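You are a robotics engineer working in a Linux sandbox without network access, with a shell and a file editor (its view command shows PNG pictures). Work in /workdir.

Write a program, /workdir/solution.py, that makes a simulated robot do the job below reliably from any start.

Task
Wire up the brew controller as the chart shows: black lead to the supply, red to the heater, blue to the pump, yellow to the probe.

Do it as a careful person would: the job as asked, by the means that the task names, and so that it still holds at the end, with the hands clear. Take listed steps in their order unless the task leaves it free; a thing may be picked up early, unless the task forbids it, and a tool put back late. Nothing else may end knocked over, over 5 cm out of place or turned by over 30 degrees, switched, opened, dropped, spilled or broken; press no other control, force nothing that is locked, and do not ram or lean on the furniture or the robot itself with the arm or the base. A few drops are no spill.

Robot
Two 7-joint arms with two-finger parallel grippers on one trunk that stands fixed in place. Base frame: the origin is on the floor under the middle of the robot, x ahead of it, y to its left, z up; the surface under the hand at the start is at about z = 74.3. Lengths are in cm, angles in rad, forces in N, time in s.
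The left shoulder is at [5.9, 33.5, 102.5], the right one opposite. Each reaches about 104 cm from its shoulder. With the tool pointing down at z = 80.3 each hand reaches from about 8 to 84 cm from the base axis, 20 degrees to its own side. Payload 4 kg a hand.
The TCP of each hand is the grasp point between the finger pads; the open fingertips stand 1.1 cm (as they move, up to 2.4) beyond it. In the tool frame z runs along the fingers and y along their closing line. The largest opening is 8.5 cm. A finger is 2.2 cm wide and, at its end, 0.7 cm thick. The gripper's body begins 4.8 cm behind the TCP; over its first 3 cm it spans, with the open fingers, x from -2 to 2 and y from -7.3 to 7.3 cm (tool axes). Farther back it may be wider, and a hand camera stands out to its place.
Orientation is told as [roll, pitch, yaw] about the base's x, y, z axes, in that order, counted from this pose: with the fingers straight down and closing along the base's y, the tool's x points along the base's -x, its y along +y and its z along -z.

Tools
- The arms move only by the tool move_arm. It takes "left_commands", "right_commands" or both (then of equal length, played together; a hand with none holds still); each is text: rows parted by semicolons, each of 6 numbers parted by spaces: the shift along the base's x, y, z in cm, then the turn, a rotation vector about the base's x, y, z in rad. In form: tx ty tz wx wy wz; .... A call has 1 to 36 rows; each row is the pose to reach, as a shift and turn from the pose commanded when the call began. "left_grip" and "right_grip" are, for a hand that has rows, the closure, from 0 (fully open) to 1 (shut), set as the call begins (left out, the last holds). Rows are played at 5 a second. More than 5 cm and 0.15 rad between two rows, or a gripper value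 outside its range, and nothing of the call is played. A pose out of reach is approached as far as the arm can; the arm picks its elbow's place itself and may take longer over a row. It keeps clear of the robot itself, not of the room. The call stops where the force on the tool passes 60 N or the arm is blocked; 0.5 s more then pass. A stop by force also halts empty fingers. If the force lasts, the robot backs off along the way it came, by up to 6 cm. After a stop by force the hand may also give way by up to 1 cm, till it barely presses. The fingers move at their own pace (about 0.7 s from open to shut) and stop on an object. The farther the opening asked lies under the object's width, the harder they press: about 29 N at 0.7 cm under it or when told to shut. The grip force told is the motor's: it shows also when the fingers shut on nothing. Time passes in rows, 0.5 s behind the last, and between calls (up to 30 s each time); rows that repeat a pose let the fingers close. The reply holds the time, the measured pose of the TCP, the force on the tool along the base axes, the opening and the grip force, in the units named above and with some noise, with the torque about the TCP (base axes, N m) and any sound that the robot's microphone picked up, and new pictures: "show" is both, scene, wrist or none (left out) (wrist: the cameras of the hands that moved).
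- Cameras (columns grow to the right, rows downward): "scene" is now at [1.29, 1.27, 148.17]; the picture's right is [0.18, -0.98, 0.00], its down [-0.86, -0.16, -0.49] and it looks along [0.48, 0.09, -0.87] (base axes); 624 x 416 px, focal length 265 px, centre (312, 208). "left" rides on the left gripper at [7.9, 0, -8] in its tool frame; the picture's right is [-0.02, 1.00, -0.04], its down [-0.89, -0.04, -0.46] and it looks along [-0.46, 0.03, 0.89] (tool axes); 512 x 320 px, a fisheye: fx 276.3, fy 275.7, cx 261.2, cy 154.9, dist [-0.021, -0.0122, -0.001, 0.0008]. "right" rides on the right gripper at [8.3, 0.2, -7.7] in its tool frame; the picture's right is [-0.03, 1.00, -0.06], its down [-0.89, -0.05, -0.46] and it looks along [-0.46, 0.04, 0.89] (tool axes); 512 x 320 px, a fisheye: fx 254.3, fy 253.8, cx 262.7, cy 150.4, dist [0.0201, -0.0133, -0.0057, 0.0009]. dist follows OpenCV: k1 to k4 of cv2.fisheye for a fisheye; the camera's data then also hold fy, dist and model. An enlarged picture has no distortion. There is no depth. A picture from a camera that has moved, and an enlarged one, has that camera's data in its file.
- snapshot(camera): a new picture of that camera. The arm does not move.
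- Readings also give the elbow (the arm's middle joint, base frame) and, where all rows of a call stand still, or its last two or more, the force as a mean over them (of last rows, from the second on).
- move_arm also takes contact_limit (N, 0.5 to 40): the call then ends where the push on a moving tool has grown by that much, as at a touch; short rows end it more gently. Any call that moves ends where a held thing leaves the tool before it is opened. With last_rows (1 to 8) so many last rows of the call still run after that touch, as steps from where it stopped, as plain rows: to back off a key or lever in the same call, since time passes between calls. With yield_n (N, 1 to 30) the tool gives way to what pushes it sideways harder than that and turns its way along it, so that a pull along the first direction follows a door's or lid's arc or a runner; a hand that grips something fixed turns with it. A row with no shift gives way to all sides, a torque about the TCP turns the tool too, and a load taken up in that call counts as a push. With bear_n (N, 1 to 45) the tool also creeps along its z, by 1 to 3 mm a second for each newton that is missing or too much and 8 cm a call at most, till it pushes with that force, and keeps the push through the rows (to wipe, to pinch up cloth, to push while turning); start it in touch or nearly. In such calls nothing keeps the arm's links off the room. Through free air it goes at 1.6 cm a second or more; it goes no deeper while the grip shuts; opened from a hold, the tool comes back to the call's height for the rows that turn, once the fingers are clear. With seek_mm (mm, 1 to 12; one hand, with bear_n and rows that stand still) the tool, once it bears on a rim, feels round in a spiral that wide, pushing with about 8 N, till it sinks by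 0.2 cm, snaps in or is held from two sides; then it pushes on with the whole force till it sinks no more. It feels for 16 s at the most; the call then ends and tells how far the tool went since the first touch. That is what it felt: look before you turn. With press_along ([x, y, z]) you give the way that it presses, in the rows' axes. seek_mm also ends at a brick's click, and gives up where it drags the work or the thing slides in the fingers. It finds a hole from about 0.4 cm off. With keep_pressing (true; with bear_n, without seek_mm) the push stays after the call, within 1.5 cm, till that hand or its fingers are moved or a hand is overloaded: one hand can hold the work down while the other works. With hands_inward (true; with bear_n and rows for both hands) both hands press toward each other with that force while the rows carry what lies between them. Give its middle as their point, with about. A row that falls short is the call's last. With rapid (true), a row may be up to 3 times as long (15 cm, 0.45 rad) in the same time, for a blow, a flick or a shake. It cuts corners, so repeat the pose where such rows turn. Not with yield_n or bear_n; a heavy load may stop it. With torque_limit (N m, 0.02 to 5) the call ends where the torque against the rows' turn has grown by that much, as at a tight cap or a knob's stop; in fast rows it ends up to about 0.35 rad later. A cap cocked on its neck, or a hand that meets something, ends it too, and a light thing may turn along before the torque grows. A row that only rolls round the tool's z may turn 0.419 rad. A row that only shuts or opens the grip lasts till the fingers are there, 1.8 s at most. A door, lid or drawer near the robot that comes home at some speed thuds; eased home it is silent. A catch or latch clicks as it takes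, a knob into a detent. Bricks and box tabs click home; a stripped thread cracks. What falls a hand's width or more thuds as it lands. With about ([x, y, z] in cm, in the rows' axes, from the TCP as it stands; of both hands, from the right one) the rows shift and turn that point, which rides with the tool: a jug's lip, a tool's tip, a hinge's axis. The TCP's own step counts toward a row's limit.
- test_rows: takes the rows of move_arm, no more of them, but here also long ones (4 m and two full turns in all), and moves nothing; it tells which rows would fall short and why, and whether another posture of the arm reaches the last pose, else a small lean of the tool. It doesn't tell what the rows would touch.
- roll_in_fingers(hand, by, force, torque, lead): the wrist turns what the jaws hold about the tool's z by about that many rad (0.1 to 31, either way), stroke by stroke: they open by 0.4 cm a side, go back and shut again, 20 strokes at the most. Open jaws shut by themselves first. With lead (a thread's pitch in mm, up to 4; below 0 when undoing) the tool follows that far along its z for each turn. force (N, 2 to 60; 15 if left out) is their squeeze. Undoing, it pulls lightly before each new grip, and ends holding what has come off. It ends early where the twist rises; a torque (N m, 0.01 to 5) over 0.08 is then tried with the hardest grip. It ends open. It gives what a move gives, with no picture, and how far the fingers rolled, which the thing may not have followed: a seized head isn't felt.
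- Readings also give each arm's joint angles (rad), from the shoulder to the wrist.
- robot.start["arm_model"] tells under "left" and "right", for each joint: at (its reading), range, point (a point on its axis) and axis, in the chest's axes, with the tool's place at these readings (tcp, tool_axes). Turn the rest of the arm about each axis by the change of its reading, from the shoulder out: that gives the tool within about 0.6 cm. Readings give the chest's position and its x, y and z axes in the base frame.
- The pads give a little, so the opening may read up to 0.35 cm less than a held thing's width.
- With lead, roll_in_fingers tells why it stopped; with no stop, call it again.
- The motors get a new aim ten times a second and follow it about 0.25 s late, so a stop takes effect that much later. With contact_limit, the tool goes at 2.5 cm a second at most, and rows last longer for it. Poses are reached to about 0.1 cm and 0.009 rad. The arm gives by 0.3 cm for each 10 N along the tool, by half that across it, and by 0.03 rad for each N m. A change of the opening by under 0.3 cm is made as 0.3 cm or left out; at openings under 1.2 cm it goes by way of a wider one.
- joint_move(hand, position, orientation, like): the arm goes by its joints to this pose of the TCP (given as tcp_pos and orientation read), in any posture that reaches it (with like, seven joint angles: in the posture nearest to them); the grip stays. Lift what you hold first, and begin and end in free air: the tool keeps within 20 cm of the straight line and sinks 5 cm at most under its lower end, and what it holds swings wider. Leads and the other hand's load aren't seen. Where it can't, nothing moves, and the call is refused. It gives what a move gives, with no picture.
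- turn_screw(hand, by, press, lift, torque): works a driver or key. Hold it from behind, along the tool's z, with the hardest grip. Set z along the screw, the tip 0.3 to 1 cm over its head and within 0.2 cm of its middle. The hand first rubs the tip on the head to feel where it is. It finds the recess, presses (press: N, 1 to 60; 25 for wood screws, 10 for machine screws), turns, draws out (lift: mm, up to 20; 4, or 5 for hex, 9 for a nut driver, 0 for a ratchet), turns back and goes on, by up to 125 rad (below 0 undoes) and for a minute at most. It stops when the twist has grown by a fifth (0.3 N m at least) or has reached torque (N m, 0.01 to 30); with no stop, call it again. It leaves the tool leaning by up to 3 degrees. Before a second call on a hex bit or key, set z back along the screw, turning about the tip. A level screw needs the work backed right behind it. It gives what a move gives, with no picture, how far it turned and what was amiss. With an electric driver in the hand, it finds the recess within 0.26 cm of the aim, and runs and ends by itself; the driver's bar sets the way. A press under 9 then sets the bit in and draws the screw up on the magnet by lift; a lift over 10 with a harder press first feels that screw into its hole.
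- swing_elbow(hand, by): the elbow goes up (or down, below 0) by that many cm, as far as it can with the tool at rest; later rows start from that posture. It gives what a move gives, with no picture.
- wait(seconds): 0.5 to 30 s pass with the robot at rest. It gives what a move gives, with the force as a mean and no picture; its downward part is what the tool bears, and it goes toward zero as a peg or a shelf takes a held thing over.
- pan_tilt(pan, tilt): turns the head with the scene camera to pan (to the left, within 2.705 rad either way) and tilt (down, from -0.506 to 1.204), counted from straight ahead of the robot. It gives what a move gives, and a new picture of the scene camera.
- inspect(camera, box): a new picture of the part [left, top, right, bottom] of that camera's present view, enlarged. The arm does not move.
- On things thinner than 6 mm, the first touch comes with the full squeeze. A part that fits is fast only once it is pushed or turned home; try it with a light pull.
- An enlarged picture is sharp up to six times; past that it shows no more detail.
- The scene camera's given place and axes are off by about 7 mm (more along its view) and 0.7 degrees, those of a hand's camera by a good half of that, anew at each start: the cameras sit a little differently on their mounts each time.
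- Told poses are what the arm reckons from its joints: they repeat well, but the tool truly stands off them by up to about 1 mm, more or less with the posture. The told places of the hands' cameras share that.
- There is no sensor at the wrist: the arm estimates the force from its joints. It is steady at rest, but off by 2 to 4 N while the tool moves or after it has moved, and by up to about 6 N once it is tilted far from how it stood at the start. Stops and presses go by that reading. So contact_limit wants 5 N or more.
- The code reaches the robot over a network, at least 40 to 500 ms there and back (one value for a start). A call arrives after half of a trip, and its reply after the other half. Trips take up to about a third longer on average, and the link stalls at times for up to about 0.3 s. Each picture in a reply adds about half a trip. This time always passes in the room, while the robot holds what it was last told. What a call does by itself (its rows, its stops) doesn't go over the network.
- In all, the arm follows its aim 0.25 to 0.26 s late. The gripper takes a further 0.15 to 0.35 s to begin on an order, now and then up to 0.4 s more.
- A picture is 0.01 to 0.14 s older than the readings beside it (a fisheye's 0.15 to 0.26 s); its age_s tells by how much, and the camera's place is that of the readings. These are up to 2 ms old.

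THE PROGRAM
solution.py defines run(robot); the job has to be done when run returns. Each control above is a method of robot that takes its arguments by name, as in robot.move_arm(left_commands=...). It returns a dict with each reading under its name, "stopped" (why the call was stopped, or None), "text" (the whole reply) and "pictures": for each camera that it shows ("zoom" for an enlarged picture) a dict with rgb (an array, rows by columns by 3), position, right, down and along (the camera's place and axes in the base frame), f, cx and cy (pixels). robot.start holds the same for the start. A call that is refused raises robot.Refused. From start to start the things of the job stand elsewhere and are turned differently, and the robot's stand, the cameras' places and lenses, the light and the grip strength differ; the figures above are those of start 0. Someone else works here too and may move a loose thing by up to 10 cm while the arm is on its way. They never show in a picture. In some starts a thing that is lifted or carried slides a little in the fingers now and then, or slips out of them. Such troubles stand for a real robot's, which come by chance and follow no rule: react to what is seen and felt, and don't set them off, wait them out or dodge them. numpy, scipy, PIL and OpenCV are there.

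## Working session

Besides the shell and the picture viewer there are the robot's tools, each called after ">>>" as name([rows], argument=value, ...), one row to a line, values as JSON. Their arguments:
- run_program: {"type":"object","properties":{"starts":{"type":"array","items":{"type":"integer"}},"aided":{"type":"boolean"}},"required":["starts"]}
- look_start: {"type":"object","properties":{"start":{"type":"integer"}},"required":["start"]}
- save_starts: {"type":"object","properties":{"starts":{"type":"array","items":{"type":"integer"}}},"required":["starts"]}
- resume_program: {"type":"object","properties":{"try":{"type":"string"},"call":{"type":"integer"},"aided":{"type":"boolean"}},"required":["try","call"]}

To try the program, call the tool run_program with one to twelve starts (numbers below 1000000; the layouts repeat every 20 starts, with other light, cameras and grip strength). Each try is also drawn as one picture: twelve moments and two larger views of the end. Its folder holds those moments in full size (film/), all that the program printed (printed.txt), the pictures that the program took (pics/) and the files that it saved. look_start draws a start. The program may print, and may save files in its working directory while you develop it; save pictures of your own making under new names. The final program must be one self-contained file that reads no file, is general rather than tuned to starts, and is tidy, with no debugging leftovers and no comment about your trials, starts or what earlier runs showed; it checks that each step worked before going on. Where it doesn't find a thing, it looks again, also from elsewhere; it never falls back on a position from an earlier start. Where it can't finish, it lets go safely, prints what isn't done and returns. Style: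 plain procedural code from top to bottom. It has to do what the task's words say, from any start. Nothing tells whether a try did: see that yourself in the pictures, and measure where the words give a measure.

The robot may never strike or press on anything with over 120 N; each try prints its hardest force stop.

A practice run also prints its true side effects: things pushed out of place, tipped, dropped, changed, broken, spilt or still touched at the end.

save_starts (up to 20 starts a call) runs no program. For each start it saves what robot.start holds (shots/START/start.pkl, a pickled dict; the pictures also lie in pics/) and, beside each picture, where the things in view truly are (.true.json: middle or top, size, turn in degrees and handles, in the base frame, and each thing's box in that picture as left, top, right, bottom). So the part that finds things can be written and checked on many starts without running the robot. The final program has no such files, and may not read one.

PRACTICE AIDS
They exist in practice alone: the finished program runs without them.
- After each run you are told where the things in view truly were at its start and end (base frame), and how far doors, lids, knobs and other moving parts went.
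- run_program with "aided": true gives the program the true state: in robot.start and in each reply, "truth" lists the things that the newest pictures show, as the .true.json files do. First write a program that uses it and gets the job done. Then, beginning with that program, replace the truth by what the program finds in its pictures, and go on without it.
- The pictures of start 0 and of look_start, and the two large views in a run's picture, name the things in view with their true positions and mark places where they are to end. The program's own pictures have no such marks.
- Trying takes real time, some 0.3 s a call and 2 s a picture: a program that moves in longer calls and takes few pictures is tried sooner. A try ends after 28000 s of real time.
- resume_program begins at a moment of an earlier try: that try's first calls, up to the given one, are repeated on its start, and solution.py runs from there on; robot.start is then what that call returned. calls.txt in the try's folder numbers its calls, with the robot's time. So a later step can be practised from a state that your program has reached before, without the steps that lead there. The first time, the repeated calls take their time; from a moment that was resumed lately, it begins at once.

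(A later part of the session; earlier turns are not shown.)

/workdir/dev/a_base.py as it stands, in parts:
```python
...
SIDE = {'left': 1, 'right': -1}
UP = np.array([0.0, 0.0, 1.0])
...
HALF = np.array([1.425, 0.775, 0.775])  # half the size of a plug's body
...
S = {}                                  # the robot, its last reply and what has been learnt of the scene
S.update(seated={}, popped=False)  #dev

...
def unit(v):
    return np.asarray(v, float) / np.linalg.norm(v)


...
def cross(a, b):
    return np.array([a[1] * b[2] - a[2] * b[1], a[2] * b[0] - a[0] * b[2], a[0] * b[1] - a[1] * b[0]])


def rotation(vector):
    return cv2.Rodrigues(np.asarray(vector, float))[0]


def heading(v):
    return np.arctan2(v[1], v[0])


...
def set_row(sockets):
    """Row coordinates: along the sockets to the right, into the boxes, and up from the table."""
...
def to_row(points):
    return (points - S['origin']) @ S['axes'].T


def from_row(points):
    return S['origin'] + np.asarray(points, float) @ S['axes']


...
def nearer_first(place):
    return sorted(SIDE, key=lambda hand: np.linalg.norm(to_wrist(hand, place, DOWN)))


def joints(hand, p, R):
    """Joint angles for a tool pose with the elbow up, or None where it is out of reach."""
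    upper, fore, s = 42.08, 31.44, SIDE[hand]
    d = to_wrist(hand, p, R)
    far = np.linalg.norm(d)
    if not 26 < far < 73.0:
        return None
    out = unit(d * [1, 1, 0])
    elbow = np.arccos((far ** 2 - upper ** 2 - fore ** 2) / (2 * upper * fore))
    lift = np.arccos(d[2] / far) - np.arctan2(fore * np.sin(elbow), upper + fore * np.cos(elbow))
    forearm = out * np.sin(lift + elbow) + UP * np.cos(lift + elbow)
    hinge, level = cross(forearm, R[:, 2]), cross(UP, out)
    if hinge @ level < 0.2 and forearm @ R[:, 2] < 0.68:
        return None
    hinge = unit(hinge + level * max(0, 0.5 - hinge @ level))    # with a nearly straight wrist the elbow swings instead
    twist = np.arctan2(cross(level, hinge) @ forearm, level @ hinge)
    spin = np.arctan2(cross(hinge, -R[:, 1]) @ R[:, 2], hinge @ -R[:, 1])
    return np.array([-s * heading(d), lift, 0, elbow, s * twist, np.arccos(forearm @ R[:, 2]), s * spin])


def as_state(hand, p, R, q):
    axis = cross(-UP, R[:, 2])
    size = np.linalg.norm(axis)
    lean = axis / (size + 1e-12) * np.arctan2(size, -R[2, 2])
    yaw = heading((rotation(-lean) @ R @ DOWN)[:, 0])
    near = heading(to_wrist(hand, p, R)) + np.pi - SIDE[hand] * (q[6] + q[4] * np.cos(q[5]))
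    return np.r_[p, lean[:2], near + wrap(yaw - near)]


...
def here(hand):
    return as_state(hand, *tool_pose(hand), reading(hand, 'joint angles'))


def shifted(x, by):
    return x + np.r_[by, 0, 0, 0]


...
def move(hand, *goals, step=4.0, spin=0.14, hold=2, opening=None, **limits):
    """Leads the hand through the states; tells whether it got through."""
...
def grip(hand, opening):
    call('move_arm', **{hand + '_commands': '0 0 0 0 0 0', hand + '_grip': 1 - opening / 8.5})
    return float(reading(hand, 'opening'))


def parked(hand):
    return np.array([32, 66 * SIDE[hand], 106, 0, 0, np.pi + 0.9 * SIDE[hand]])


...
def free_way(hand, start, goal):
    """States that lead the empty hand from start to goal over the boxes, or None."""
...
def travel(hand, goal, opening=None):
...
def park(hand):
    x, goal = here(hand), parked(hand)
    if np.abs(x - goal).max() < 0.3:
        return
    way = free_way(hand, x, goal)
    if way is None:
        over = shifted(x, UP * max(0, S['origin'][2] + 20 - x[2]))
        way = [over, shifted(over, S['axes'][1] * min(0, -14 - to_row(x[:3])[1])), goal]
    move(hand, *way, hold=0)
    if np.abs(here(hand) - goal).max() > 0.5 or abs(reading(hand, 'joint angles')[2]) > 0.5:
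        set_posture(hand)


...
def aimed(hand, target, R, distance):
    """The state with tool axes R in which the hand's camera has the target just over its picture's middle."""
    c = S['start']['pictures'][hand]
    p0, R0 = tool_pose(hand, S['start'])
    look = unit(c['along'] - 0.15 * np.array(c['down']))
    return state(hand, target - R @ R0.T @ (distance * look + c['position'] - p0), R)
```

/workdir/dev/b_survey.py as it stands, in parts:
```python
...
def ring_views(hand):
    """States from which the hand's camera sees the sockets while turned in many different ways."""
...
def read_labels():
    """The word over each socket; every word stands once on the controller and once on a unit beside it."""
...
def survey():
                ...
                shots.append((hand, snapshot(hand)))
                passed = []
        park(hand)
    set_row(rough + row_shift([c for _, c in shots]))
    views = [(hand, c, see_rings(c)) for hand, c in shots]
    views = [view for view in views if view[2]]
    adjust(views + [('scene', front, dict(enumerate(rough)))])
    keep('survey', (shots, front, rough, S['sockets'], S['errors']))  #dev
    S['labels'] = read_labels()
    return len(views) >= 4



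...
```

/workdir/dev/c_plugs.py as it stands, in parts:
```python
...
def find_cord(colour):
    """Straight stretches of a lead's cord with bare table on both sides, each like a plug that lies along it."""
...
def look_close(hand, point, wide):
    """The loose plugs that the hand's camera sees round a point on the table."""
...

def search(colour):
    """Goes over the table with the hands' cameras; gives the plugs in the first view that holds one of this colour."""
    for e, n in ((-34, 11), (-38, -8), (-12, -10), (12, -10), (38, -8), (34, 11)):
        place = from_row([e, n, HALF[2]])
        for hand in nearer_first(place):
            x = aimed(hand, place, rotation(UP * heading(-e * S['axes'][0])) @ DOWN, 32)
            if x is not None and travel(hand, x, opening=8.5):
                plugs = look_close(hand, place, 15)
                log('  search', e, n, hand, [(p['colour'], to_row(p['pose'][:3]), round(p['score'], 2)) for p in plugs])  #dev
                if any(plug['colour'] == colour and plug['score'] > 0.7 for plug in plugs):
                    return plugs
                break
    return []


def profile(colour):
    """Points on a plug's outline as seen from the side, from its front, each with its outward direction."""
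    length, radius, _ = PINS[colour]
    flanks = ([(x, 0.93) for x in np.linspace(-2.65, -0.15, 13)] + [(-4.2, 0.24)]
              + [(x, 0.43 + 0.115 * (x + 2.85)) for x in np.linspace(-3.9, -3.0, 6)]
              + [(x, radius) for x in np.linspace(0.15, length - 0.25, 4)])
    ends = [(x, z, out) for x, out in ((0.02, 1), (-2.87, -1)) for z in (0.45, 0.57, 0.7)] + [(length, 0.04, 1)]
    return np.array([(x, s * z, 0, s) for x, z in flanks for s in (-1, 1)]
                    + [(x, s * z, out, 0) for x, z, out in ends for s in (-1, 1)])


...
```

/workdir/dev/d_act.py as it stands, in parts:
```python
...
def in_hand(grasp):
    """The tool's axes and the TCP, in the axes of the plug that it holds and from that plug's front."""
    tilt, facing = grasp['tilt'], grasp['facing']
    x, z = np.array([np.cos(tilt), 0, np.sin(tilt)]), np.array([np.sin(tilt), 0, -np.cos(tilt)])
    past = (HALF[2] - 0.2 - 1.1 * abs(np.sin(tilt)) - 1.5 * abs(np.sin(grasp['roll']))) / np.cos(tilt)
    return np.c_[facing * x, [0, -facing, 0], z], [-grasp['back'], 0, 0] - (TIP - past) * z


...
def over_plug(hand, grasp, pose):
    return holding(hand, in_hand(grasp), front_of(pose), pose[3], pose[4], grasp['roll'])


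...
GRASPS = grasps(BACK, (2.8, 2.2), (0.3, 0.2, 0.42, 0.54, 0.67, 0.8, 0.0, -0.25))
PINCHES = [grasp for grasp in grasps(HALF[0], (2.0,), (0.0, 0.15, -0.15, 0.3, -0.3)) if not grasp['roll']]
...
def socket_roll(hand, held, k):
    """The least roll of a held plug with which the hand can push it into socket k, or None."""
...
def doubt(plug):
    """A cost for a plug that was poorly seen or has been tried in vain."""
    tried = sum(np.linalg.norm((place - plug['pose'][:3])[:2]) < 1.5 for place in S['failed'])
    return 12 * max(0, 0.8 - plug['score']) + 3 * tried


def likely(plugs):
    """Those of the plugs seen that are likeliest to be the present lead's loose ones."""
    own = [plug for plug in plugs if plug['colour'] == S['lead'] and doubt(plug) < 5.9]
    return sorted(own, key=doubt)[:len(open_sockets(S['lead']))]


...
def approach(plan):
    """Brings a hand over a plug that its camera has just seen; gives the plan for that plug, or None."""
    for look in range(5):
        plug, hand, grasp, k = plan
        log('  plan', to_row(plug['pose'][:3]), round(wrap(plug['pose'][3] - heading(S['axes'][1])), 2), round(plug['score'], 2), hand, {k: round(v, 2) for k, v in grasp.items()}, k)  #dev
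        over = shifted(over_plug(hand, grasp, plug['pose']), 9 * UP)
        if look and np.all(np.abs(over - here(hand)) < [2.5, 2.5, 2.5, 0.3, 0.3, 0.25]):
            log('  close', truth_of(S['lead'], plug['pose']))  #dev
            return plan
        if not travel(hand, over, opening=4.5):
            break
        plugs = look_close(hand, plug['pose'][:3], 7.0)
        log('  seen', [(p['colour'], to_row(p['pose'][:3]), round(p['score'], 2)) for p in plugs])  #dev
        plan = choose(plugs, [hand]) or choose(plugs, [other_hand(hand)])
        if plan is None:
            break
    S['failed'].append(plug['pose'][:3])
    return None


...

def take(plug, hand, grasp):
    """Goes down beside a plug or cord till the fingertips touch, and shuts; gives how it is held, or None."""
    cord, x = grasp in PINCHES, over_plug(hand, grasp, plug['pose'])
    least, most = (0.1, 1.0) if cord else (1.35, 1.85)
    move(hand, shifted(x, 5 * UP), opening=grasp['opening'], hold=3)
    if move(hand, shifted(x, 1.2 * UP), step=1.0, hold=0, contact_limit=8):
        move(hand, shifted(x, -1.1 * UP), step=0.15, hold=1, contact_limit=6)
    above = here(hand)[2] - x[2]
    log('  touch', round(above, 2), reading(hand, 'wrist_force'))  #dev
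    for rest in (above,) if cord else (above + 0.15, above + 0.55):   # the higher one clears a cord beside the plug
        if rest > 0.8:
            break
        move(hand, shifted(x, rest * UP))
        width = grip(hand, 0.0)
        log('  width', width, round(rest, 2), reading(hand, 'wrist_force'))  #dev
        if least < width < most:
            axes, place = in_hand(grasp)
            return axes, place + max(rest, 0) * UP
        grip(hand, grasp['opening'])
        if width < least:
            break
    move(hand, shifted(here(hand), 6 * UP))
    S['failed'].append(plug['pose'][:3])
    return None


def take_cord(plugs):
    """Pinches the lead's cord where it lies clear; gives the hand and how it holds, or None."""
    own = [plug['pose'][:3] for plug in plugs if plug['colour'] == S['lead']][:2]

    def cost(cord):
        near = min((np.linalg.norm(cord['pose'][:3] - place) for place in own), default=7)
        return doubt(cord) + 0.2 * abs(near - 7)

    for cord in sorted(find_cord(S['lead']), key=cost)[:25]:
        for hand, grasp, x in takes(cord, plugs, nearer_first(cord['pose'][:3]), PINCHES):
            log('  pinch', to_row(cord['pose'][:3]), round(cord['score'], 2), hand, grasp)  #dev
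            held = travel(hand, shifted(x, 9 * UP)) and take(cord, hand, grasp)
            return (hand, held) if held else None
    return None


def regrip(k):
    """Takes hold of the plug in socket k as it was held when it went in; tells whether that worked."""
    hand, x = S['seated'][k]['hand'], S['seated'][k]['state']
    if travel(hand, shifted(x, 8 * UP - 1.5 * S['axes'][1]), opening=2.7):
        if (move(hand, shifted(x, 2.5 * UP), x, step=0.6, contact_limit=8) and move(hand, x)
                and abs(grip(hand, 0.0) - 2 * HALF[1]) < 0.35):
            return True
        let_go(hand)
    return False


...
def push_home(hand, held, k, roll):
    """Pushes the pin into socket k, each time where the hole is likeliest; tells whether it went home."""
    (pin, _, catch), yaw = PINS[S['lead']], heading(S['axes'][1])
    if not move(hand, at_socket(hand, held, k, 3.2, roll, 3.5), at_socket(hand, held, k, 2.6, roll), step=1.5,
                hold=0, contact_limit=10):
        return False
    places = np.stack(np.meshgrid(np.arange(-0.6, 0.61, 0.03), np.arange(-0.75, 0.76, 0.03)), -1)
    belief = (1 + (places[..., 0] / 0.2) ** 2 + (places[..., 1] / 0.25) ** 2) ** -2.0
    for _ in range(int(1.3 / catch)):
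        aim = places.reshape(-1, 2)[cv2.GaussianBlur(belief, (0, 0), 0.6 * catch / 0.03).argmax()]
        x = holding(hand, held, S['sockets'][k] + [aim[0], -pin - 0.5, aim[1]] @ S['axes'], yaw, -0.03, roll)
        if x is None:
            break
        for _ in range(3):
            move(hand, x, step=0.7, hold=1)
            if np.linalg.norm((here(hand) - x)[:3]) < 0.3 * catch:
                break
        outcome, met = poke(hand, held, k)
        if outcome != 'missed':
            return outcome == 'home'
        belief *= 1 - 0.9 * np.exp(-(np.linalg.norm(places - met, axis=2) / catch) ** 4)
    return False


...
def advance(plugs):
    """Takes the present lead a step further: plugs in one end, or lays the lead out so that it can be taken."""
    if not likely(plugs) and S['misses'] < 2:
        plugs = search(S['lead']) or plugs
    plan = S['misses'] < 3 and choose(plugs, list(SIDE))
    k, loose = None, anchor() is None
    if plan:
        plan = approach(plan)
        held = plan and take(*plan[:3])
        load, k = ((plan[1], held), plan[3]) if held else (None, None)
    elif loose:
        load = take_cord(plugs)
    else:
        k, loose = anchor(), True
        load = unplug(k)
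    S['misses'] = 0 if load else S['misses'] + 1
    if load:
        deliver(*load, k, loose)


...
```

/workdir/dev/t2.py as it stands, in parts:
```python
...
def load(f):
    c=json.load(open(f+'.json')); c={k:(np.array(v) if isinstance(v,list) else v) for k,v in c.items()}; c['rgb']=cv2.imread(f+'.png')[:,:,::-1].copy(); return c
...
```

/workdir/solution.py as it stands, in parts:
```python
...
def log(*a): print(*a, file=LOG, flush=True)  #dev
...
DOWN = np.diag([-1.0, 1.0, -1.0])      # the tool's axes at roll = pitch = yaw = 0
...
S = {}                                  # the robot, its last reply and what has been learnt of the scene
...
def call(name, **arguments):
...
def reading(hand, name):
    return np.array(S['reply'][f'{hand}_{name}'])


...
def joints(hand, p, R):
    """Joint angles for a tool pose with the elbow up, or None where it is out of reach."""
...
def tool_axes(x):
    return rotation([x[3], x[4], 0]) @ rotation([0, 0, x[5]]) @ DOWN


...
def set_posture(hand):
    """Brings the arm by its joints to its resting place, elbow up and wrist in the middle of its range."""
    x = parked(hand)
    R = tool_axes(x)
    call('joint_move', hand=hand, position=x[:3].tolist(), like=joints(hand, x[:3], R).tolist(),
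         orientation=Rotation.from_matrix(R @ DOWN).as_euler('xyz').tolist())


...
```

View /workdir/runs/028_start112/film.png

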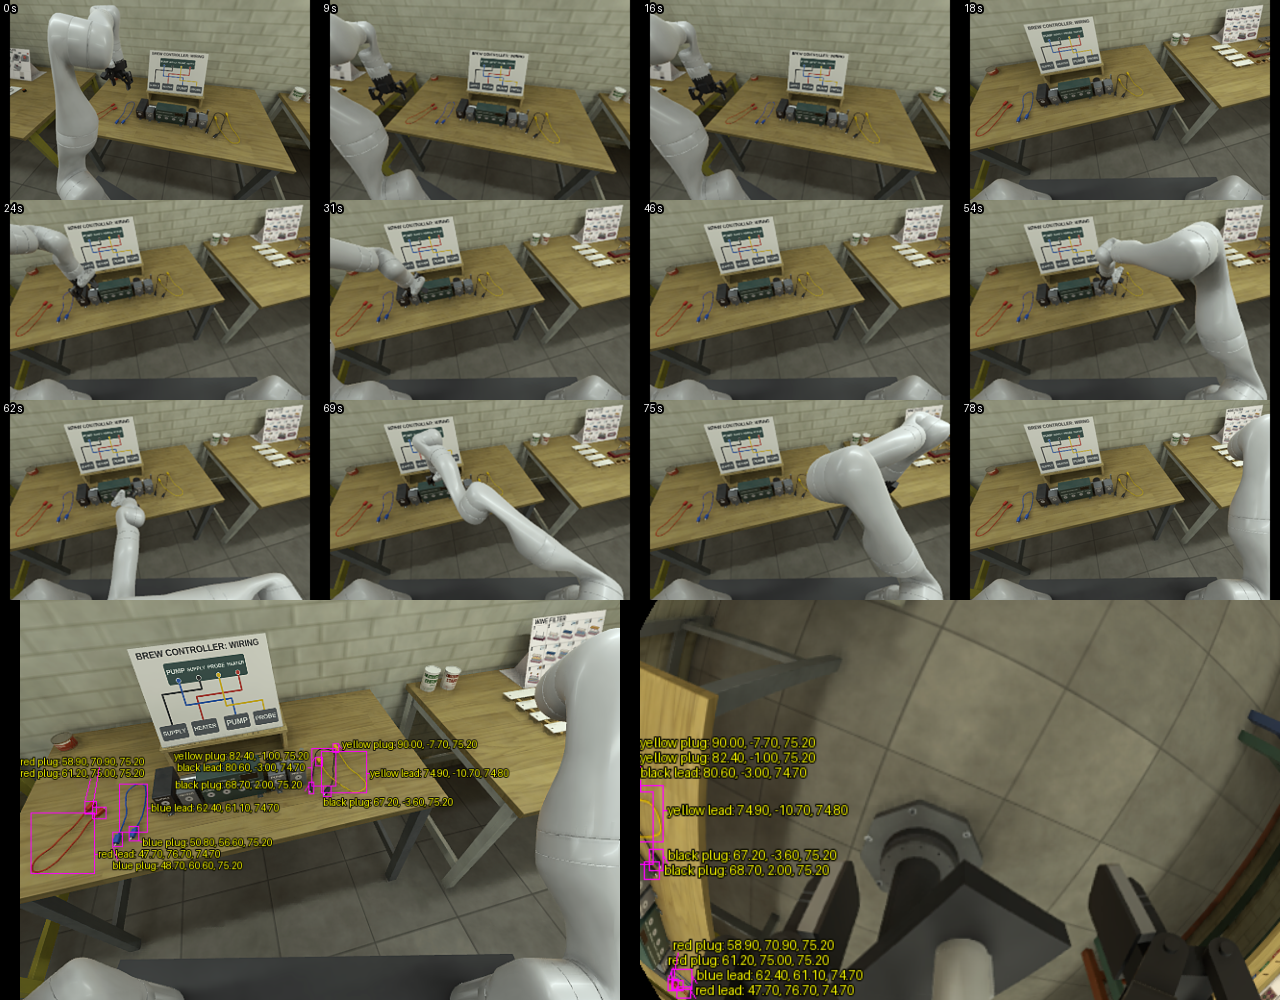

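```bash
cd /workdir && cat > dev/x7.py <<'E'

def run(robot):
    S.update(robot=robot, start=robot.start, reply=robot.start); hand='right'
    def show(w): log('Q',w,reading(hand,'joint angles'),reading(hand,'elbow'),reading(hand,'tcp_pos'),S['reply']['time_s'])
    show('start')
    for i in range(3):
        try:
            r=call('swing_elbow',hand=hand,by=15); show('swing')
        except robot.Refused as e: log('Q',e)
        try:
            set_posture(hand); show('set'); break
        except robot.Refused as e: log('Q',e)
        x=np.array([[36,-45,106,0,0,2.7],[20,-62,110,0,0,2.0],[45,-40,115,0,0,3]][i]); R=tool_axes(x)
        try:
            call('joint_move', hand=hand, position=x[:3].tolist(), like=joints(hand, x[:3], R).tolist(), orientation=Rotation.from_matrix(R @ DOWN).as_euler('xyz').tolist()); show('other')
        except robot.Refused as e: log('Q',e)
E
cat $(cat dev/LIB) dev/x7.py > solution.py; for s in 118 111 103 114; do ./lg runs/028_start$s; done
```

```text
#0@33 black [0, 3] [([16.21, -12.16], 0.76), ([12.28, -11.28], 0.66)] 104.0 |plan [16.21 -12.16] -1.92 0.76 right 3 |plan [11.79 -11.41] -2.08 0.95 right 3 |plan [11.86 -11.36] -2.04 0.9 right 3 |T 94 |touch 0.07 |width 1.6 0.22 |landing [32. -5.5] |side 0.13 0.18 -0.07 0.63 |[0. 0.09] home 0.06/10 max 10
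#1@65 black [0] [([19.91, -8.76], 0.92)] 198.2 |plan [19.91 -8.76] -0.61 0.92 left 0 |plan [19.86 -9.12] -0.58 0.96 left 0 |T 83 |touch -0.32 |width 1.6 -0.17 |side 0.02 0.13 0.07 0.59 |[0.04 -0.05] home 0.01/16 max 17
#2@94 red [1, 5] [([-40.5 , 12.26], 0.93), ([-44.96, 14.01], 0.81)] 275.7 |plan [-40.5 12.26] 1.18 0.93 left 1 |plan [-40.25 12.44] 1.12 0.94 left 1 |T 88 |touch -0.34 |width 1.6 -0.19 |landing [-48. -3.] |side 0.08 0.07 0.02 0.65 |[0.01 -0.04] home -0.04/15 max 18
#3@129 red [5] [([-41.91, -4. ], 0.92)] 364.9 |plan [-41.91 -4.] 1.11 0.92 left 5 |plan [-41.92 -3.67] 1.05 0.95 left 5 |T 90 |touch -0.33 |width 1.6 -0.18 |side -0.05 0.05 -0.01 0.52 |[-0.03 -0.05] home 0.19/15 max 16
#4@161 blue [2, 6] [([-29.77, 1.1 ], 0.77), ([-30.95, 4.28], 0.76)] 446.0 |pinch [-31. 8.8] 0.79 left o2.0 f1 t0.0 r0 |touch -0.28 |width 0.32 -0.28 |landing [-54. 3.] |lay [-38. 2.58 8.55]
#5@181 blue [2, 6] [([-37.21, -1.76], 0.94), ([-46.95, 20.4 ], 0.92)] 506.5 |plan [-37.21 -1.76] -3.01 0.94 left o2.8 f-1 t0.3 r0 2 |T 94 |touch -0.32 |width 1.88 -0.17 |width 1.88 0.23
#6@197 blue [2, 6] [([-37.29, -1.85], 0.95), ([-46.92, 20.42], 0.94)] 533.7 |plan [-46.92 20.42] 0.06 0.94 left o2.8 f1 t0.42 r0 2 |T 90 |touch -0.34 |width 1.6 -0.19 |landing [-42. -5.5] |side 0.17 0.06 -0.04 0.67 |[0. 0.04] home -0.05/20 max 23
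#7@230 blue [6] [([-33.65, -10.73], 0.95)] 624.1 |plan [-33.65 -10.73] 1.54 0.95 left 6 |plan [-33.69 -10.51] 1.5 0.96 left 6 |T 90 |touch -0.32 |width 1.6 -0.17 |side 0.07 -0.01 0.0 0.53 |[-0.01 -0.05] home 0.08/18 max 21
#8@261 yellow [4, 7] [] 704.6 |plan [43.3 8.54] -1.51 0.54 right 7
#9@268 yellow [4, 7] [] 716.2 |plan [28.18 13.4] 1.44 0.5 right o2.8 f-1 t0.42 r-0.15 7 |plan [25.31 15.19] 1.31 0.91 right o2.8 f1 t0.8 r-0.15 None |T 90 |touch -0.27 |width 1.6 -0.12 |landing [16. -10.] |lay [36. 0.06 8.85]
#10@291 yellow [4, 7] [([35.66, 3.14], 0.94), ([20.29, -11.03], 0.93)] 791.4 |plan [20.29 -11.03] 1.67 0.93 right 7 |plan [20.16 -11.08] 1.71 0.94 right 7 |T 90 |touch -0.32 |width 1.6 -0.17 |landing [54. 3.] |side -0.16 0.06 -0.0 0.63 |[-0.02 -0.07] home 0.18/22 max 22
#11@328 yellow [4] [([47.19, -3.02], 0.94), ([34.99, -15.98], 0.77)] 887.5 |plan [47.19 -3.02] -1.45 0.94 right 4 |plan [47.3 -3.18] -1.4 0.94 right 4 |T 90 |touch -0.26 |width 1.6 -0.11 |side -0.14 0.12 0.0 0.56 |[0.04 -0.03] home 0.21/19 max 21
END [0, 1, 2, 3, 4, 5, 6, 7] 968.0

#0@33 black [0, 3] [([25.92, -2.04], 0.7), ([27.65, -2.7 ], 0.68)] 100.5 |pinch [29.8 0.] 0.8 right o2.0 f1 t-0.15 r0 |touch -0.22 |width 0.65 -0.22 |landing [16. -10.] |lay [36. -0.14 8.69]
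#1@51 black [0, 3] [([17.86, -6.64], 0.92), ([39.45, -8.37], 0.88)] 164.6 |plan [17.86 -6.64] 2.55 0.92 right o2.8 f1 t0.3 r-0.15 3 |T 43 |touch -0.21 |width 1.85 -0.06 |width 1.85 0.34
#2@68 black [0, 3] [([17.88, -6.6 ], 0.92), ([39.44, -8.38], 0.88)] 201.6 |plan [39.44 -8.38] -3.07 0.88 right o2.8 f-1 t0.3 r0 3 |T 90 |touch -0.25 |width 1.61 -0.1 |landing [32. -5.5] |side -0.13 0.04 0.01 0.62 |[-0.02 -0.05] home 0.12/14 max 16
#3@103 black [0] [([28.34, -7.32], 0.88)] 293.6 |plan [28.34 -7.32] -1.04 0.88 left 0 |plan [28.44 -7.28] -1.05 0.95 left 0 |T 90 |touch -0.31 |width 1.56 -0.16 |side 0.03 0.06 0.0 0.67 |[-0.11 -0.07] home 0.18/19 max 19
#4@135 red [1, 5] [([-47.43, -10.67], 0.94), ([-41.16, -0.17], 0.93)] 375.1 |plan [-41.16 -0.17] -0.11 0.93 left 1 |plan [-41.35 -0.4] -0.11 0.94 left 1 |T 90 |touch -0.29 |width 1.69 -0.14 |landing [-48. -3.] |side 0.07 0.19 -0.0 0.59 |[-0.03 0.02] home 0.21/14 max 14
#5@167 red [5] [([-35.79, -9.68], 0.94), ([-12.3, -13.8], 0.63)] 457.9 |plan [-35.79 -9.68] 1.13 0.94 left 5 |plan [-35.88 -9.89] 1.1 0.94 left 5 |T 85 |touch -0.31 |width 1.56 -0.16 |side 0.02 0.36 0.08 0.54 |[-0.01 0.07] home 0.11/11 max 13
#6@198 blue [2, 6] [([-31.95, 3.22], 0.99), ([-27.53, 2.08], 0.94)] 533.6 |plan [-31.95 3.22] -2.59 0.99 left 2 |plan [-32.13 3.02] -2.61 0.96 left 2 |T 90 |touch -0.32 |width 1.56 -0.17 |landing [-42. -8.] |side 0.09 0.13 -0.0 0.63 |[-0.05 0.01] home 0.18/13 max 13
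#7@231 blue [6] [([-36.13, -12.58], 0.95)] 621.2 |plan [-36.13 -12.58] 1.2 0.95 left 6 |plan [-36.26 -12.81] 1.18 0.96 left 6 |T 90 |touch -0.29 |width 1.61 -0.14 |side 0.11 0.2 -0.0 0.53 |[-0.01 0.04] home 0.08/13 max 13
#8@262 yellow [4, 7] [([42.36, 8.25], 0.83), ([45.27, 13.58], 0.72)] 700.5 |plan [42.36 8.25] 0.65 0.83 right 7 |plan [42.68 8.35] 0.63 0.94 right 7 |T 90 |touch -0.25 |width 1.56 -0.1 |landing [54. 3.] |side -0.02 -0.1 -0.01 0.56 |[0.03 -0.06] home 0.04/18 max 20
#9@298 yellow [4] [([44.1 , -1.55], 0.85)] 793.6 |plan [44.1 -1.55] -1.03 0.85 right 4 |plan [44.44 -1.53] -1.0 0.93 right 4 |T 90 |touch -0.25 |width 1.56 -0.1 |side -0.09 -0.02 -0.0 0.62 |[-0.01 -0.03] home 0.08/18 max 18
END [0, 1, 2, 3, 4, 5, 6, 7] 875.9

#0@34 black [0, 3] [([27.54, -9.15], 0.94), ([33.69, -13.56], 0.93)] 106.8 |plan [27.54 -9.15] 3.01 0.94 right o2.8 f-1 t0.3 r0 3 |T 90 |touch -0.2 |width 1.56 -0.05 |landing [32. -5.5] |side 0.01 0.0 -0.01 0.64 |[0.02 -0.1 ] home -0.08/20 max 23
#1@69 black [0] [([13.46, -12.32], 0.93)] 203.9 |plan [13.46 -12.32] -0.67 0.93 right 0 |plan [13.29 -12.56] -0.68 0.97 right 0 |T 90 |touch -0.19 |width 1.56 -0.04 |side 0.08 0.07 -0.02 0.61 |[-0.01 -0.11] home 0.10/9 max 11
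#2@100 red [1, 5] [([-39.57, 17.83], 0.91), ([-44.44, 18.04], 0.91)] 274.7 |plan [-39.57 17.83] 0.33 0.91 left 1 |plan [-39.62 17.85] 0.33 0.96 left 1 |T 89 |touch -0.16 |width 1.56 -0.01 |landing [-48. -3.] |side 0.06 0.07 0.01 0.61 |[-0.05 -0. ] home -0.02/15 max 15
#3@133 red [5] [([-38.74, -9.51], 0.94)] 358.4 |plan [-38.74 -9.51] 0.87 0.94 left 5 |plan [-38.7 -9.56] 0.91 0.94 left 5 |T 90 |touch -0.16 |width 1.56 -0.01 |side 0.15 -0.02 -0.02 0.58 |[0.05 -0.05] home -0.07/8 max 9
#4@162 blue [2, 6] [([-28.74, -7.18], 0.97), ([-26.12, -3.89], 0.96)] 432.7 |plan [-28.74 -7.18] -2.41 0.97 left 2 |plan [-28.82 -7.23] -2.46 0.96 left 2 |T 90 |touch -0.19 |width 1.56 -0.04 |landing [-42. -5.5] |side 0.1 0.08 -0.02 0.64 |[0.02 0.03] home 0.07/12 max 15
#5@195 blue [6] [([-33.77, -10.14], 0.95)] 516.9 |plan [-33.77 -10.14] 0.97 0.95 left 6 |plan [-33.6 -10.29] 0.94 0.97 left 6 |T 90 |touch -0.19 |width 1.56 -0.04 |side 0.18 0.12 0.01 0.59 |[0.05 0.04] home 0.05/12 max 13
#6@225 yellow [4, 7] [([51.76, -10. ], 0.94), ([41.32, -6.32], 0.91)] 592.9 |plan [41.32 -6.32] -0.38 0.91 right 7 |plan [41.22 -6.45] -0.39 0.94 right 7 |T 90 |touch -0.19 |width 1.56 -0.04 |landing [54. -0.] |side 0.06 0.06 -0.01 0.57 |[0.03 -0.06] home 0.07/17 max 20
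#7@262 yellow [4] [([44.35, -5.1 ], 0.84)] 680.9 |plan [44.35 -5.1] -0.65 0.84 right 4 |plan [44.16 -5.26] -0.67 0.93 right 4 |T 90 |touch -0.2 |width 1.56 -0.05 |side 0.06 0.02 -0.0 0.57 |[0.01 0.02] home 0.08/17 max 20
END [0, 1, 2, 3, 4, 5, 6, 7] 757.8

#0@32 black [0, 3] [([33.5, 2. ], 0.94), ([28.57, -1.01], 0.93)] 98.9 |plan [33.5 2.] 3.09 0.94 right o2.8 f-1 t0.3 r0 3 |T 90 |touch -0.15 |width 1.56 0.0 |landing [32. -5.5] |side -0.02 -0.14 -0.02 0.59 |[-0.01 -0.07] home 0.17/9 max 11
#1@62 black [0] [([23.01, -7.66], 0.91)] 198.6 |plan [23.01 -7.66] -0.83 0.91 right 0 |plan [22.83 -7.89] -0.85 0.96 right 0 |T 90 |touch -0.15 |width 1.56 0.0 |side -0.04 -0.19 0.02 0.63 |[0.04 -0.07] home 0.20/15 max 15
#2@93 red [1, 5] [([-44.72, 19.27], 0.73), ([-43.8 , 16.16], 0.71)] 281.0 |plan [-43.8 16.16] -0.61 0.71 left o2.2 f1 t0.3 r0 1
#3@100 red [1, 5] [([-44.73, 19.27], 0.73), ([-43.81, 16.18], 0.71)] 292.9 |plan [-43.81 16.18] -0.59 0.71 left o2.2 f1 t0.3 r0 1
#4@106 red [1, 5] [([-44.73, 19.27], 0.73), ([-43.82, 16.16], 0.72)] 304.3 |pinch [-47.8 9.6] 1.0 left o2.0 f1 t0.0 r0 |touch -0.21 |width 0.36 -0.21 |landing [-26. -10.] |lay [-48. 2.58 8.55]
#5@125 red [1, 5] [([-30.17, -12.72], 0.95), ([-46.09, 8.86], 0.85)] 368.5 |plan [-46.09 8.86] 0.3 0.85 left 1 |plan [-46.18 8.68] 0.34 0.94 left 1 |T 90 |touch -0.25 |width 1.56 -0.1 |landing [-48. -3.] |side 0.12 0.03 -0.0 0.63 |[-0.09 -0.02] home 0.11/15 max 16
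#6@157 red [5] [([-38.91, -8.15], 0.93)] 462.8 |plan [-38.91 -8.15] 0.78 0.93 left 5 |plan [-38.94 -8.13] 0.77 0.94 left 5 |T 90 |touch -0.24 |width 1.56 -0.09 |side 0.03 0.09 -0.0 0.55 |[-0.1 -0.02] home 0.03/17 max 19
#7@190 blue [2, 6] [([-22.5 , -10.15], 0.95), ([-31.7 , -7.81], 0.94)] 551.1 |plan [-31.7 -7.81] 2.36 0.94 left 2 |plan [-31.78 -7.84] 2.42 0.97 left 2 |T 90 |touch -0.24 |width 1.56 -0.09 |landing [-42. -8.] |side 0.19 -0.03 -0.01 0.64 |[-0.09 -0.05] home 0.00/9 max 11
#8@224 blue [6] [([-24.55, -9.87], 0.95)] 649.5 |plan [-24.55 -9.87] 0.32 0.95 left 6 |plan [-24.56 -9.96] 0.35 0.95 left 6 |T 90 |touch -0.23 |width 1.56 -0.08 |side 0.12 0.01 -0.0 0.56 |[-0.07 0.02] home 0.06/13 max 16
#9@255 yellow [4, 7] [([41.73, 14.29], 0.87), ([49.53, 21.9 ], 0.86)] 730.8 |plan [41.73 14.29] 0.97 0.87 right 7 |plan [41.67 14.12] 1.0 0.94 right 7 |T 90 |touch -0.12 |width 1.56 0.03 |landing [54. 3.] |side 0.07 -0.06 -0.01 0.55 |[-0.09 0.11] home -0.01/17 max 19
#10@292 yellow [4] [([44.3 , -3.46], 0.8)] 831.4 |plan [44.3 -3.46] -0.65 0.8 right 4 |plan [44.13 -3.77] -0.66 0.93 right 4 |T 90 |touch -0.16 |width 1.56 -0.01 |side 0.17 -0.21 -0.02 0.56 |[-0.02 -0. ] home -0.03/16 max 19
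END [0, 1, 2, 3, 4, 5, 6, 7] 919.7
```

>>> resume_program(try="runs/028_start112", call=30, aided=true)

```text
start 112: the program ran to its end; ended at 95 s after 2 calls; force stops 0; side effects: none; picture: runs/029_start112/film.png
truly, at the start (base frame, cm): black lead middle [80.6, -3.0, 74.7]; black plug middle [68.7, 2.0, 75.2], turned -96.0 degrees; black plug middle [67.2, -3.6, 75.2], turned -118.0 degrees; red lead middle [47.7, 76.7, 74.7]; red plug middle [61.2, 75.0, 75.2], turned -104.0 degrees; red plug middle [58.9, 70.9, 75.2], turned -114.0 degrees; blue lead middle [62.4, 61.1, 74.7]; blue plug middle [48.7, 60.6, 75.2], turned -82.0 degrees; blue plug middle [50.8, 56.6, 75.2], turned -90.0 degrees; yellow lead middle [74.9, -10.7, 74.8]; yellow plug middle [82.4, -1.0, 75.2], turned -68.0 degrees; yellow plug middle [90.0, -7.7, 75.2], turned -69.0 degrees
truly, at the end (base frame, cm): black lead middle [80.6, -3.0, 74.7]; black plug middle [68.7, 2.0, 75.2], turned -96.0 degrees; black plug middle [67.2, -3.6, 75.2], turned -118.0 degrees; red lead middle [47.7, 76.7, 74.7]; red plug middle [61.2, 75.0, 75.2], turned -104.0 degrees; red plug middle [58.9, 70.9, 75.2], turned -114.0 degrees; blue lead middle [62.4, 61.1, 74.7]; blue plug middle [48.7, 60.6, 75.2], turned -82.0 degrees; blue plug middle [50.8, 56.6, 75.2], turned -90.0 degrees; yellow lead middle [74.9, -10.7, 74.8]; yellow plug middle [82.4, -1.0, 75.2], turned -68.0 degrees; yellow plug middle [90.0, -7.7, 75.2], turned -69.0 degrees
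```

```bash
cd /workdir && cat runs/029*/log.txt | cut -c1-200
```

```text
Q start [-0.04  0.82  1.82  1.52  2.33 -1.79 -2.29] [ 37.2  -35.71 130.62] [ 31.98 -66.08 106.04] 78.2
Q swing [-0.31  0.33  0.83  1.51  2.91 -1.41 -2.89] [ 19.   -37.91 142.2 ] [ 32.01 -66.05 106.06] 81.0
Q set [-0.89  0.27  0.02  1.5  -0.    1.38  0.01] [ 12.69 -41.99 143.01] [ 32.   -66.03 106.03] 94.5
```

```bash
cd /workdir && python3 - <<'E'
p='/workdir/dev/a_base.py'; s=open(p).read()
a=s.index("    hinge, level = cross(forearm, R[:, 2]), cross(UP, out)"); b=s.index("def as_state(")
s=s[:a]+'''    hinge, level, bend = cross(forearm, R[:, 2]), cross(UP, out), np.arccos(forearm @ R[:, 2])
    straight = bend < 0.3 or unit(hinge) @ level < 0.22
    hinge = unit(hinge + straight * level * (0.5 - hinge @ level))
    twist = np.arctan2(cross(level, hinge) @ forearm, level @ hinge)
    spin = np.arctan2(cross(hinge, -R[:, 1]) @ R[:, 2], hinge @ -R[:, 1])
    if straight and not (S['labels'] and bend < 0.8 and abs(spin) < 2.3):
        return None                               # turned far, as in the survey, a nearly straight wrist flips over
    return np.array([-s * heading(d), lift, 0, elbow, s * twist, bend, s * spin])


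'''+s[b:]
s=s.replace("S.update(seated={}, popped=False)  #dev","S.update(seated={}, popped=False, labels=['SUPPLY', 'HEATER', 'PUMP', 'SUPPLY', 'PROBE', 'HEATER', 'PUMP', 'PROBE'])  #dev")
s=s.replace('''    call('joint_move', hand=hand, position=x[:3].tolist(), like=joints(hand, x[:3], R).tolist(),
         orientation=Rotation.from_matrix(R @ DOWN).as_euler('xyz').tolist())
''','''    for _ in range(3):
        try:
            call('joint_move', hand=hand, position=x[:3].tolist(), like=joints(hand, x[:3], R).tolist(),
                 orientation=Rotation.from_matrix(R @ DOWN).as_euler('xyz').tolist())
            log('  POSTURE', hand)  #dev
            return
        except S['robot'].Refused:
            call('swing_elbow', hand=hand, by=15)
''')
s=s.replace('''    if np.abs(here(hand) - goal).max() > 0.5 or abs(reading(hand, 'joint angles')[2]) > 0.5:''','''    if np.abs(here(hand) - goal).max() > 0.5 or np.abs(reading(hand, 'joint angles')[[2, 4]]).max() > 0.6:''')
open(p,'w').write(s)

p='/workdir/dev/d_act.py'; s=open(p).read()
s=s.replace("seated={}, popped=False)","labels=[], seated={}, popped=False)")
a=s.index("def take("); b=s.index("def take_cord(")
s=s[:a]+'''def take(plug, hand, grasp):
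    """Goes down beside a plug or cord till the fingertips touch, and shuts; gives how it is held, or None.

    A wide hold is a cord caught beside the plug, which a higher grip clears, or a plug that lies on its edge.
    """
    cord, x = grasp in PINCHES, over_plug(hand, grasp, plug['pose'])
    least, tries = (0.1, [(0, 1.0)]) if cord else (1.35, [(0.15, 1.8), (0.55, 1.8), (0.15, 1.97)])
    move(hand, shifted(x, 5 * UP), opening=grasp['opening'], hold=3)
    if move(hand, shifted(x, 1.2 * UP), step=1.0, hold=0, contact_limit=8):
        move(hand, shifted(x, -1.1 * UP), step=0.15, hold=1, contact_limit=6)
    above = here(hand)[2] - x[2]
    log('  touch', round(above, 2), reading(hand, 'wrist_force'))  #dev
    for lift, most in [one for one in tries if above + one[0] < 0.7]:
        move(hand, shifted(x, (above + lift) * UP))
        width = grip(hand, 0.0)
        log('  width', width, round(above + lift, 2), reading(hand, 'wrist_force'))  #dev
        if least < width < most:
            axes, place = in_hand(grasp)
            return axes, place + max(above + lift, 0) * UP
        grip(hand, grasp['opening'])
        if width < least:
            break
    move(hand, shifted(here(hand), 6 * UP))
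    S['failed'].append(plug['pose'][:3])
    return None


'''+s[b:]
s=s.replace('''    own = [plug for plug in plugs if plug['colour'] == S['lead'] and doubt(plug) < 5.9]''','''    own = [plug for plug in plugs if plug['colour'] == S['lead'] and plug['score'] > 0.6 and doubt(plug) < 5.9]''')
s=s.replace('''        if plan is None:
            break
    S['failed'].append(plug['pose'][:3])
''','''        if plan is None:
            break
    S['failed'] += [plug['pose'][:3]] * (1 if plan else 2)
''')
s=s.replace('''    if not likely(plugs) and S['misses'] < 2:
        plugs = search(S['lead']) or plugs
''','''    if not likely(plugs) and not any(plug['colour'] == S['lead'] and plug['score'] > 0.7 for plug in plugs):
        plugs = search(S['lead']) or plugs
''')
s=s.replace("abs(grip(hand, 0.0) - 2 * HALF[1]) < 0.35","1.35 < grip(hand, 0.0) < 1.97")
open(p,'w').write(s)
p='/workdir/dev/b_survey.py'; s=open(p).read()
s=s.replace('''    S['labels'] = read_labels()
    return len(views) >= 4
''','''    if len(views) < 4:
        return False
    S['labels'] = read_labels()
    return True
''')
open(p,'w').write(s)
p='/workdir/dev/c_plugs.py'; s=open(p).read()
s=s.replace('''    for e, n in ((-34, 11), (-38, -8), (-12, -10), (12, -10), (38, -8), (34, 11)):
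        place = from_row([e, n, HALF[2]])
        for hand in nearer_first(place):
            x = aimed(hand, place, rotation(UP * heading(-e * S['axes'][0])) @ DOWN, 32)
''','''    cords = [cord['pose'][:3] for cord in find_cord(colour) if cord['score'] > 0.6]
    places = [from_row([side * e, n, HALF[2]]) for side in (-1, 1) for e, n in ((34, 11), (38, -8), (12, -10))]
    for place in sorted(places, key=lambda place: sum(np.linalg.norm(cord - place) for cord in cords)):
        toward = -to_row(place)[0] * S['axes'][0]
        for hand in nearer_first(place):
            x = aimed(hand, place, rotation(UP * heading(toward)) @ DOWN, 32)
''').replace("log('  search', e, n, hand,","log('  search', to_row(place), hand,")
open(p,'w').write(s)
E
cat > dev/t25.py <<'E'
S['start']=pickle.load(open('/workdir/shots/0/start.pkl','rb')); lab=S['labels']
for L in range(20):
    D=pickle.load(open(f'data/{L}.pkl','rb')); set_row(D['sock']); S['labels']=[]
    out=f"{L} views {[len(ring_views(h)) for h in SIDE]} search "; S['labels']=lab
    for place in [from_row([side * e, n, HALF[2]]) for side in (-1, 1) for e, n in ((34, 11), (38, -8), (12, -10))]:
        toward = -to_row(place)[0] * S['axes'][0]
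        out+=' '
        for hand in SIDE:
            x = aimed(hand, place, rotation(UP * heading(toward)) @ DOWN, 32)
            out+=hand[0] if x is not None and free_way(hand,parked(hand),x) else '-'
    out+=' sockets '
    for f in (1,-1):
      for hand in SIDE: out+=' '+''.join(str(k) if socket_roll(hand,in_hand(dict(GRASPS[0],facing=f)),k) is not None else '-' for k in range(8))
    print(out)
E
./rt dev/t25.py; ./build
```

```text
0 views [9, 9] search  l- l- lr -- -r lr sockets  01234567 01234567 -1234567 01234567
1 views [9, 8] search  -- l- lr -r -r -r sockets  01234567 01234567 01234567 01234--7
2 views [9, 8] search  l- l- lr -r -r -r sockets  01234567 01234567 01234567 01234--7
3 views [9, 9] search  l- l- lr -r -r lr sockets  01234567 01234567 01234567 01234567
4 views [9, 7] search  l- l- lr -- -r lr sockets  01234567 01234567 01234567 01234567
5 views [9, 8] search  l- l- lr -- -r -r sockets  01234567 01234567 01234567 01234567
6 views [8, 9] search  -- l- lr -r -r lr sockets  01234567 01234567 01234567 0123456-
7 views [9, 9] search  -- l- lr -r -r lr sockets  01234567 01234567 01234567 0123456-
8 views [9, 9] search  -- l- l- -- -r -r sockets  01234567 01234567 01234567 01234567
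9 views [8, 9] search  -- l- lr -r -r lr sockets  01234567 01234567 01234567 0123456-
10 views [9, 8] search  l- l- lr -r -r lr sockets  01234567 01234567 -1234567 01234567
11 views [8, 9] search  l- l- l- -- -r lr sockets  01234567 01234567 ---34567 01234567
12 views [6, 9] search  l- l- l- -- -r l- sockets  01234567 ---34567 01234567 ---34567
13 views [9, 8] search  l- l- lr -r -r lr sockets  01234567 01234567 -1234567 01234567
14 views [9, 8] search  l- l- lr -- -r -r sockets  01234567 01234567 01234567 01234567
15 views [9, 9] search  l- l- lr -r -r lr sockets  01234567 01234567 --234567 01234567
16 views [8, 9] search  -- l- l- -- -r lr sockets  01234567 -1234567 01234567 -1234567
17 views [8, 9] search  l- l- lr -r -r lr sockets  01234567 01234567 0--34567 01234567
18 views [9, 8] search  -- l- l- -- -r lr sockets  01234567 01234567 01234567 01234567
19 views [9, 8] search  l- l- lr -- -r lr sockets  01234567 01234567 -1234567 01234567
1425 solution.py
```

```bash
cd /workdir && python3 - <<'E'
p='/workdir/dev/c_plugs.py'; s=open(p).read()
a=s.index("def search("); b=s.index("def profile(")
s=s[:a]+'''def table_views(place):
    """Yields each hand and state from which a camera sees a place on the table, looking toward the row's middle."""
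    right = S['axes'][0]
    R = rotation(UP * heading(-to_row(place)[0] * right)) @ DOWN
    for lean in (0, 0.3, 0.55):
        for hand in nearer_first(place):
            x = aimed(hand, place, rotation(lean * right) @ R, 32)
            if x is not None and free_way(hand, parked(hand), x):
                yield hand, x


def search(colour):
    """Goes over the table with the hands' cameras; gives the plugs in the first view with one of this colour."""
    cords = [cord['pose'][:3] for cord in find_cord(colour) if cord['score'] > 0.6]
    places = [from_row([side * e, n, HALF[2]]) for side in (-1, 1) for e, n in ((34, 11), (38, -8), (12, -10))]
    for place in sorted(places, key=lambda place: sum(np.linalg.norm(cord - place) for cord in cords)):
        hand, x = next(table_views(place), (None, None))
        if hand and travel(hand, x, opening=8.5):
            plugs = look_close(hand, place, 15)
            log('  search', to_row(place), hand, [(p['colour'], to_row(p['pose'][:3]), round(p['score'], 2)) for p in plugs])  #dev
            if any(plug['colour'] == colour and plug['score'] > 0.7 for plug in plugs):
                return plugs
    return []


'''+s[b:]
open(p,'w').write(s)
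E
cat > dev/t25.py <<'E'
S['start']=pickle.load(open('/workdir/shots/0/start.pkl','rb')); out=''
for L in range(20):
    D=pickle.load(open(f'data/{L}.pkl','rb')); set_row(D['sock']); out+=' '
    for place in [from_row([side * e, n, HALF[2]]) for side in (-1, 1) for e, n in ((34, 11), (38, -8), (12, -10))]:
        out+=next(table_views(place),('-',0))[0][0]
print(out)
E
./rt dev/t25.py; ./build; sed -i "s/l.startswith('  plan') and out and out\[-1\]\[1\].startswith('  plan') and out\[-1\]\[1\].split()\[-6:\]==l.split()\[-6:\]: continue/l.startswith('  plan') and out and out[-1][1].startswith('  plan') and '-v' not in sys.argv: out.pop()/" lg
```

```text
 lllrrr llrrrr lllrrr lllrrr lllrrr lllrrr lllrrr lllrrr lllrrr lllrrr lllrrr lllrrl lllrrl lllrrr lllrrr lllrrr lllrrl lllrrr lllrrr lllrrr
1433 solution.py
```

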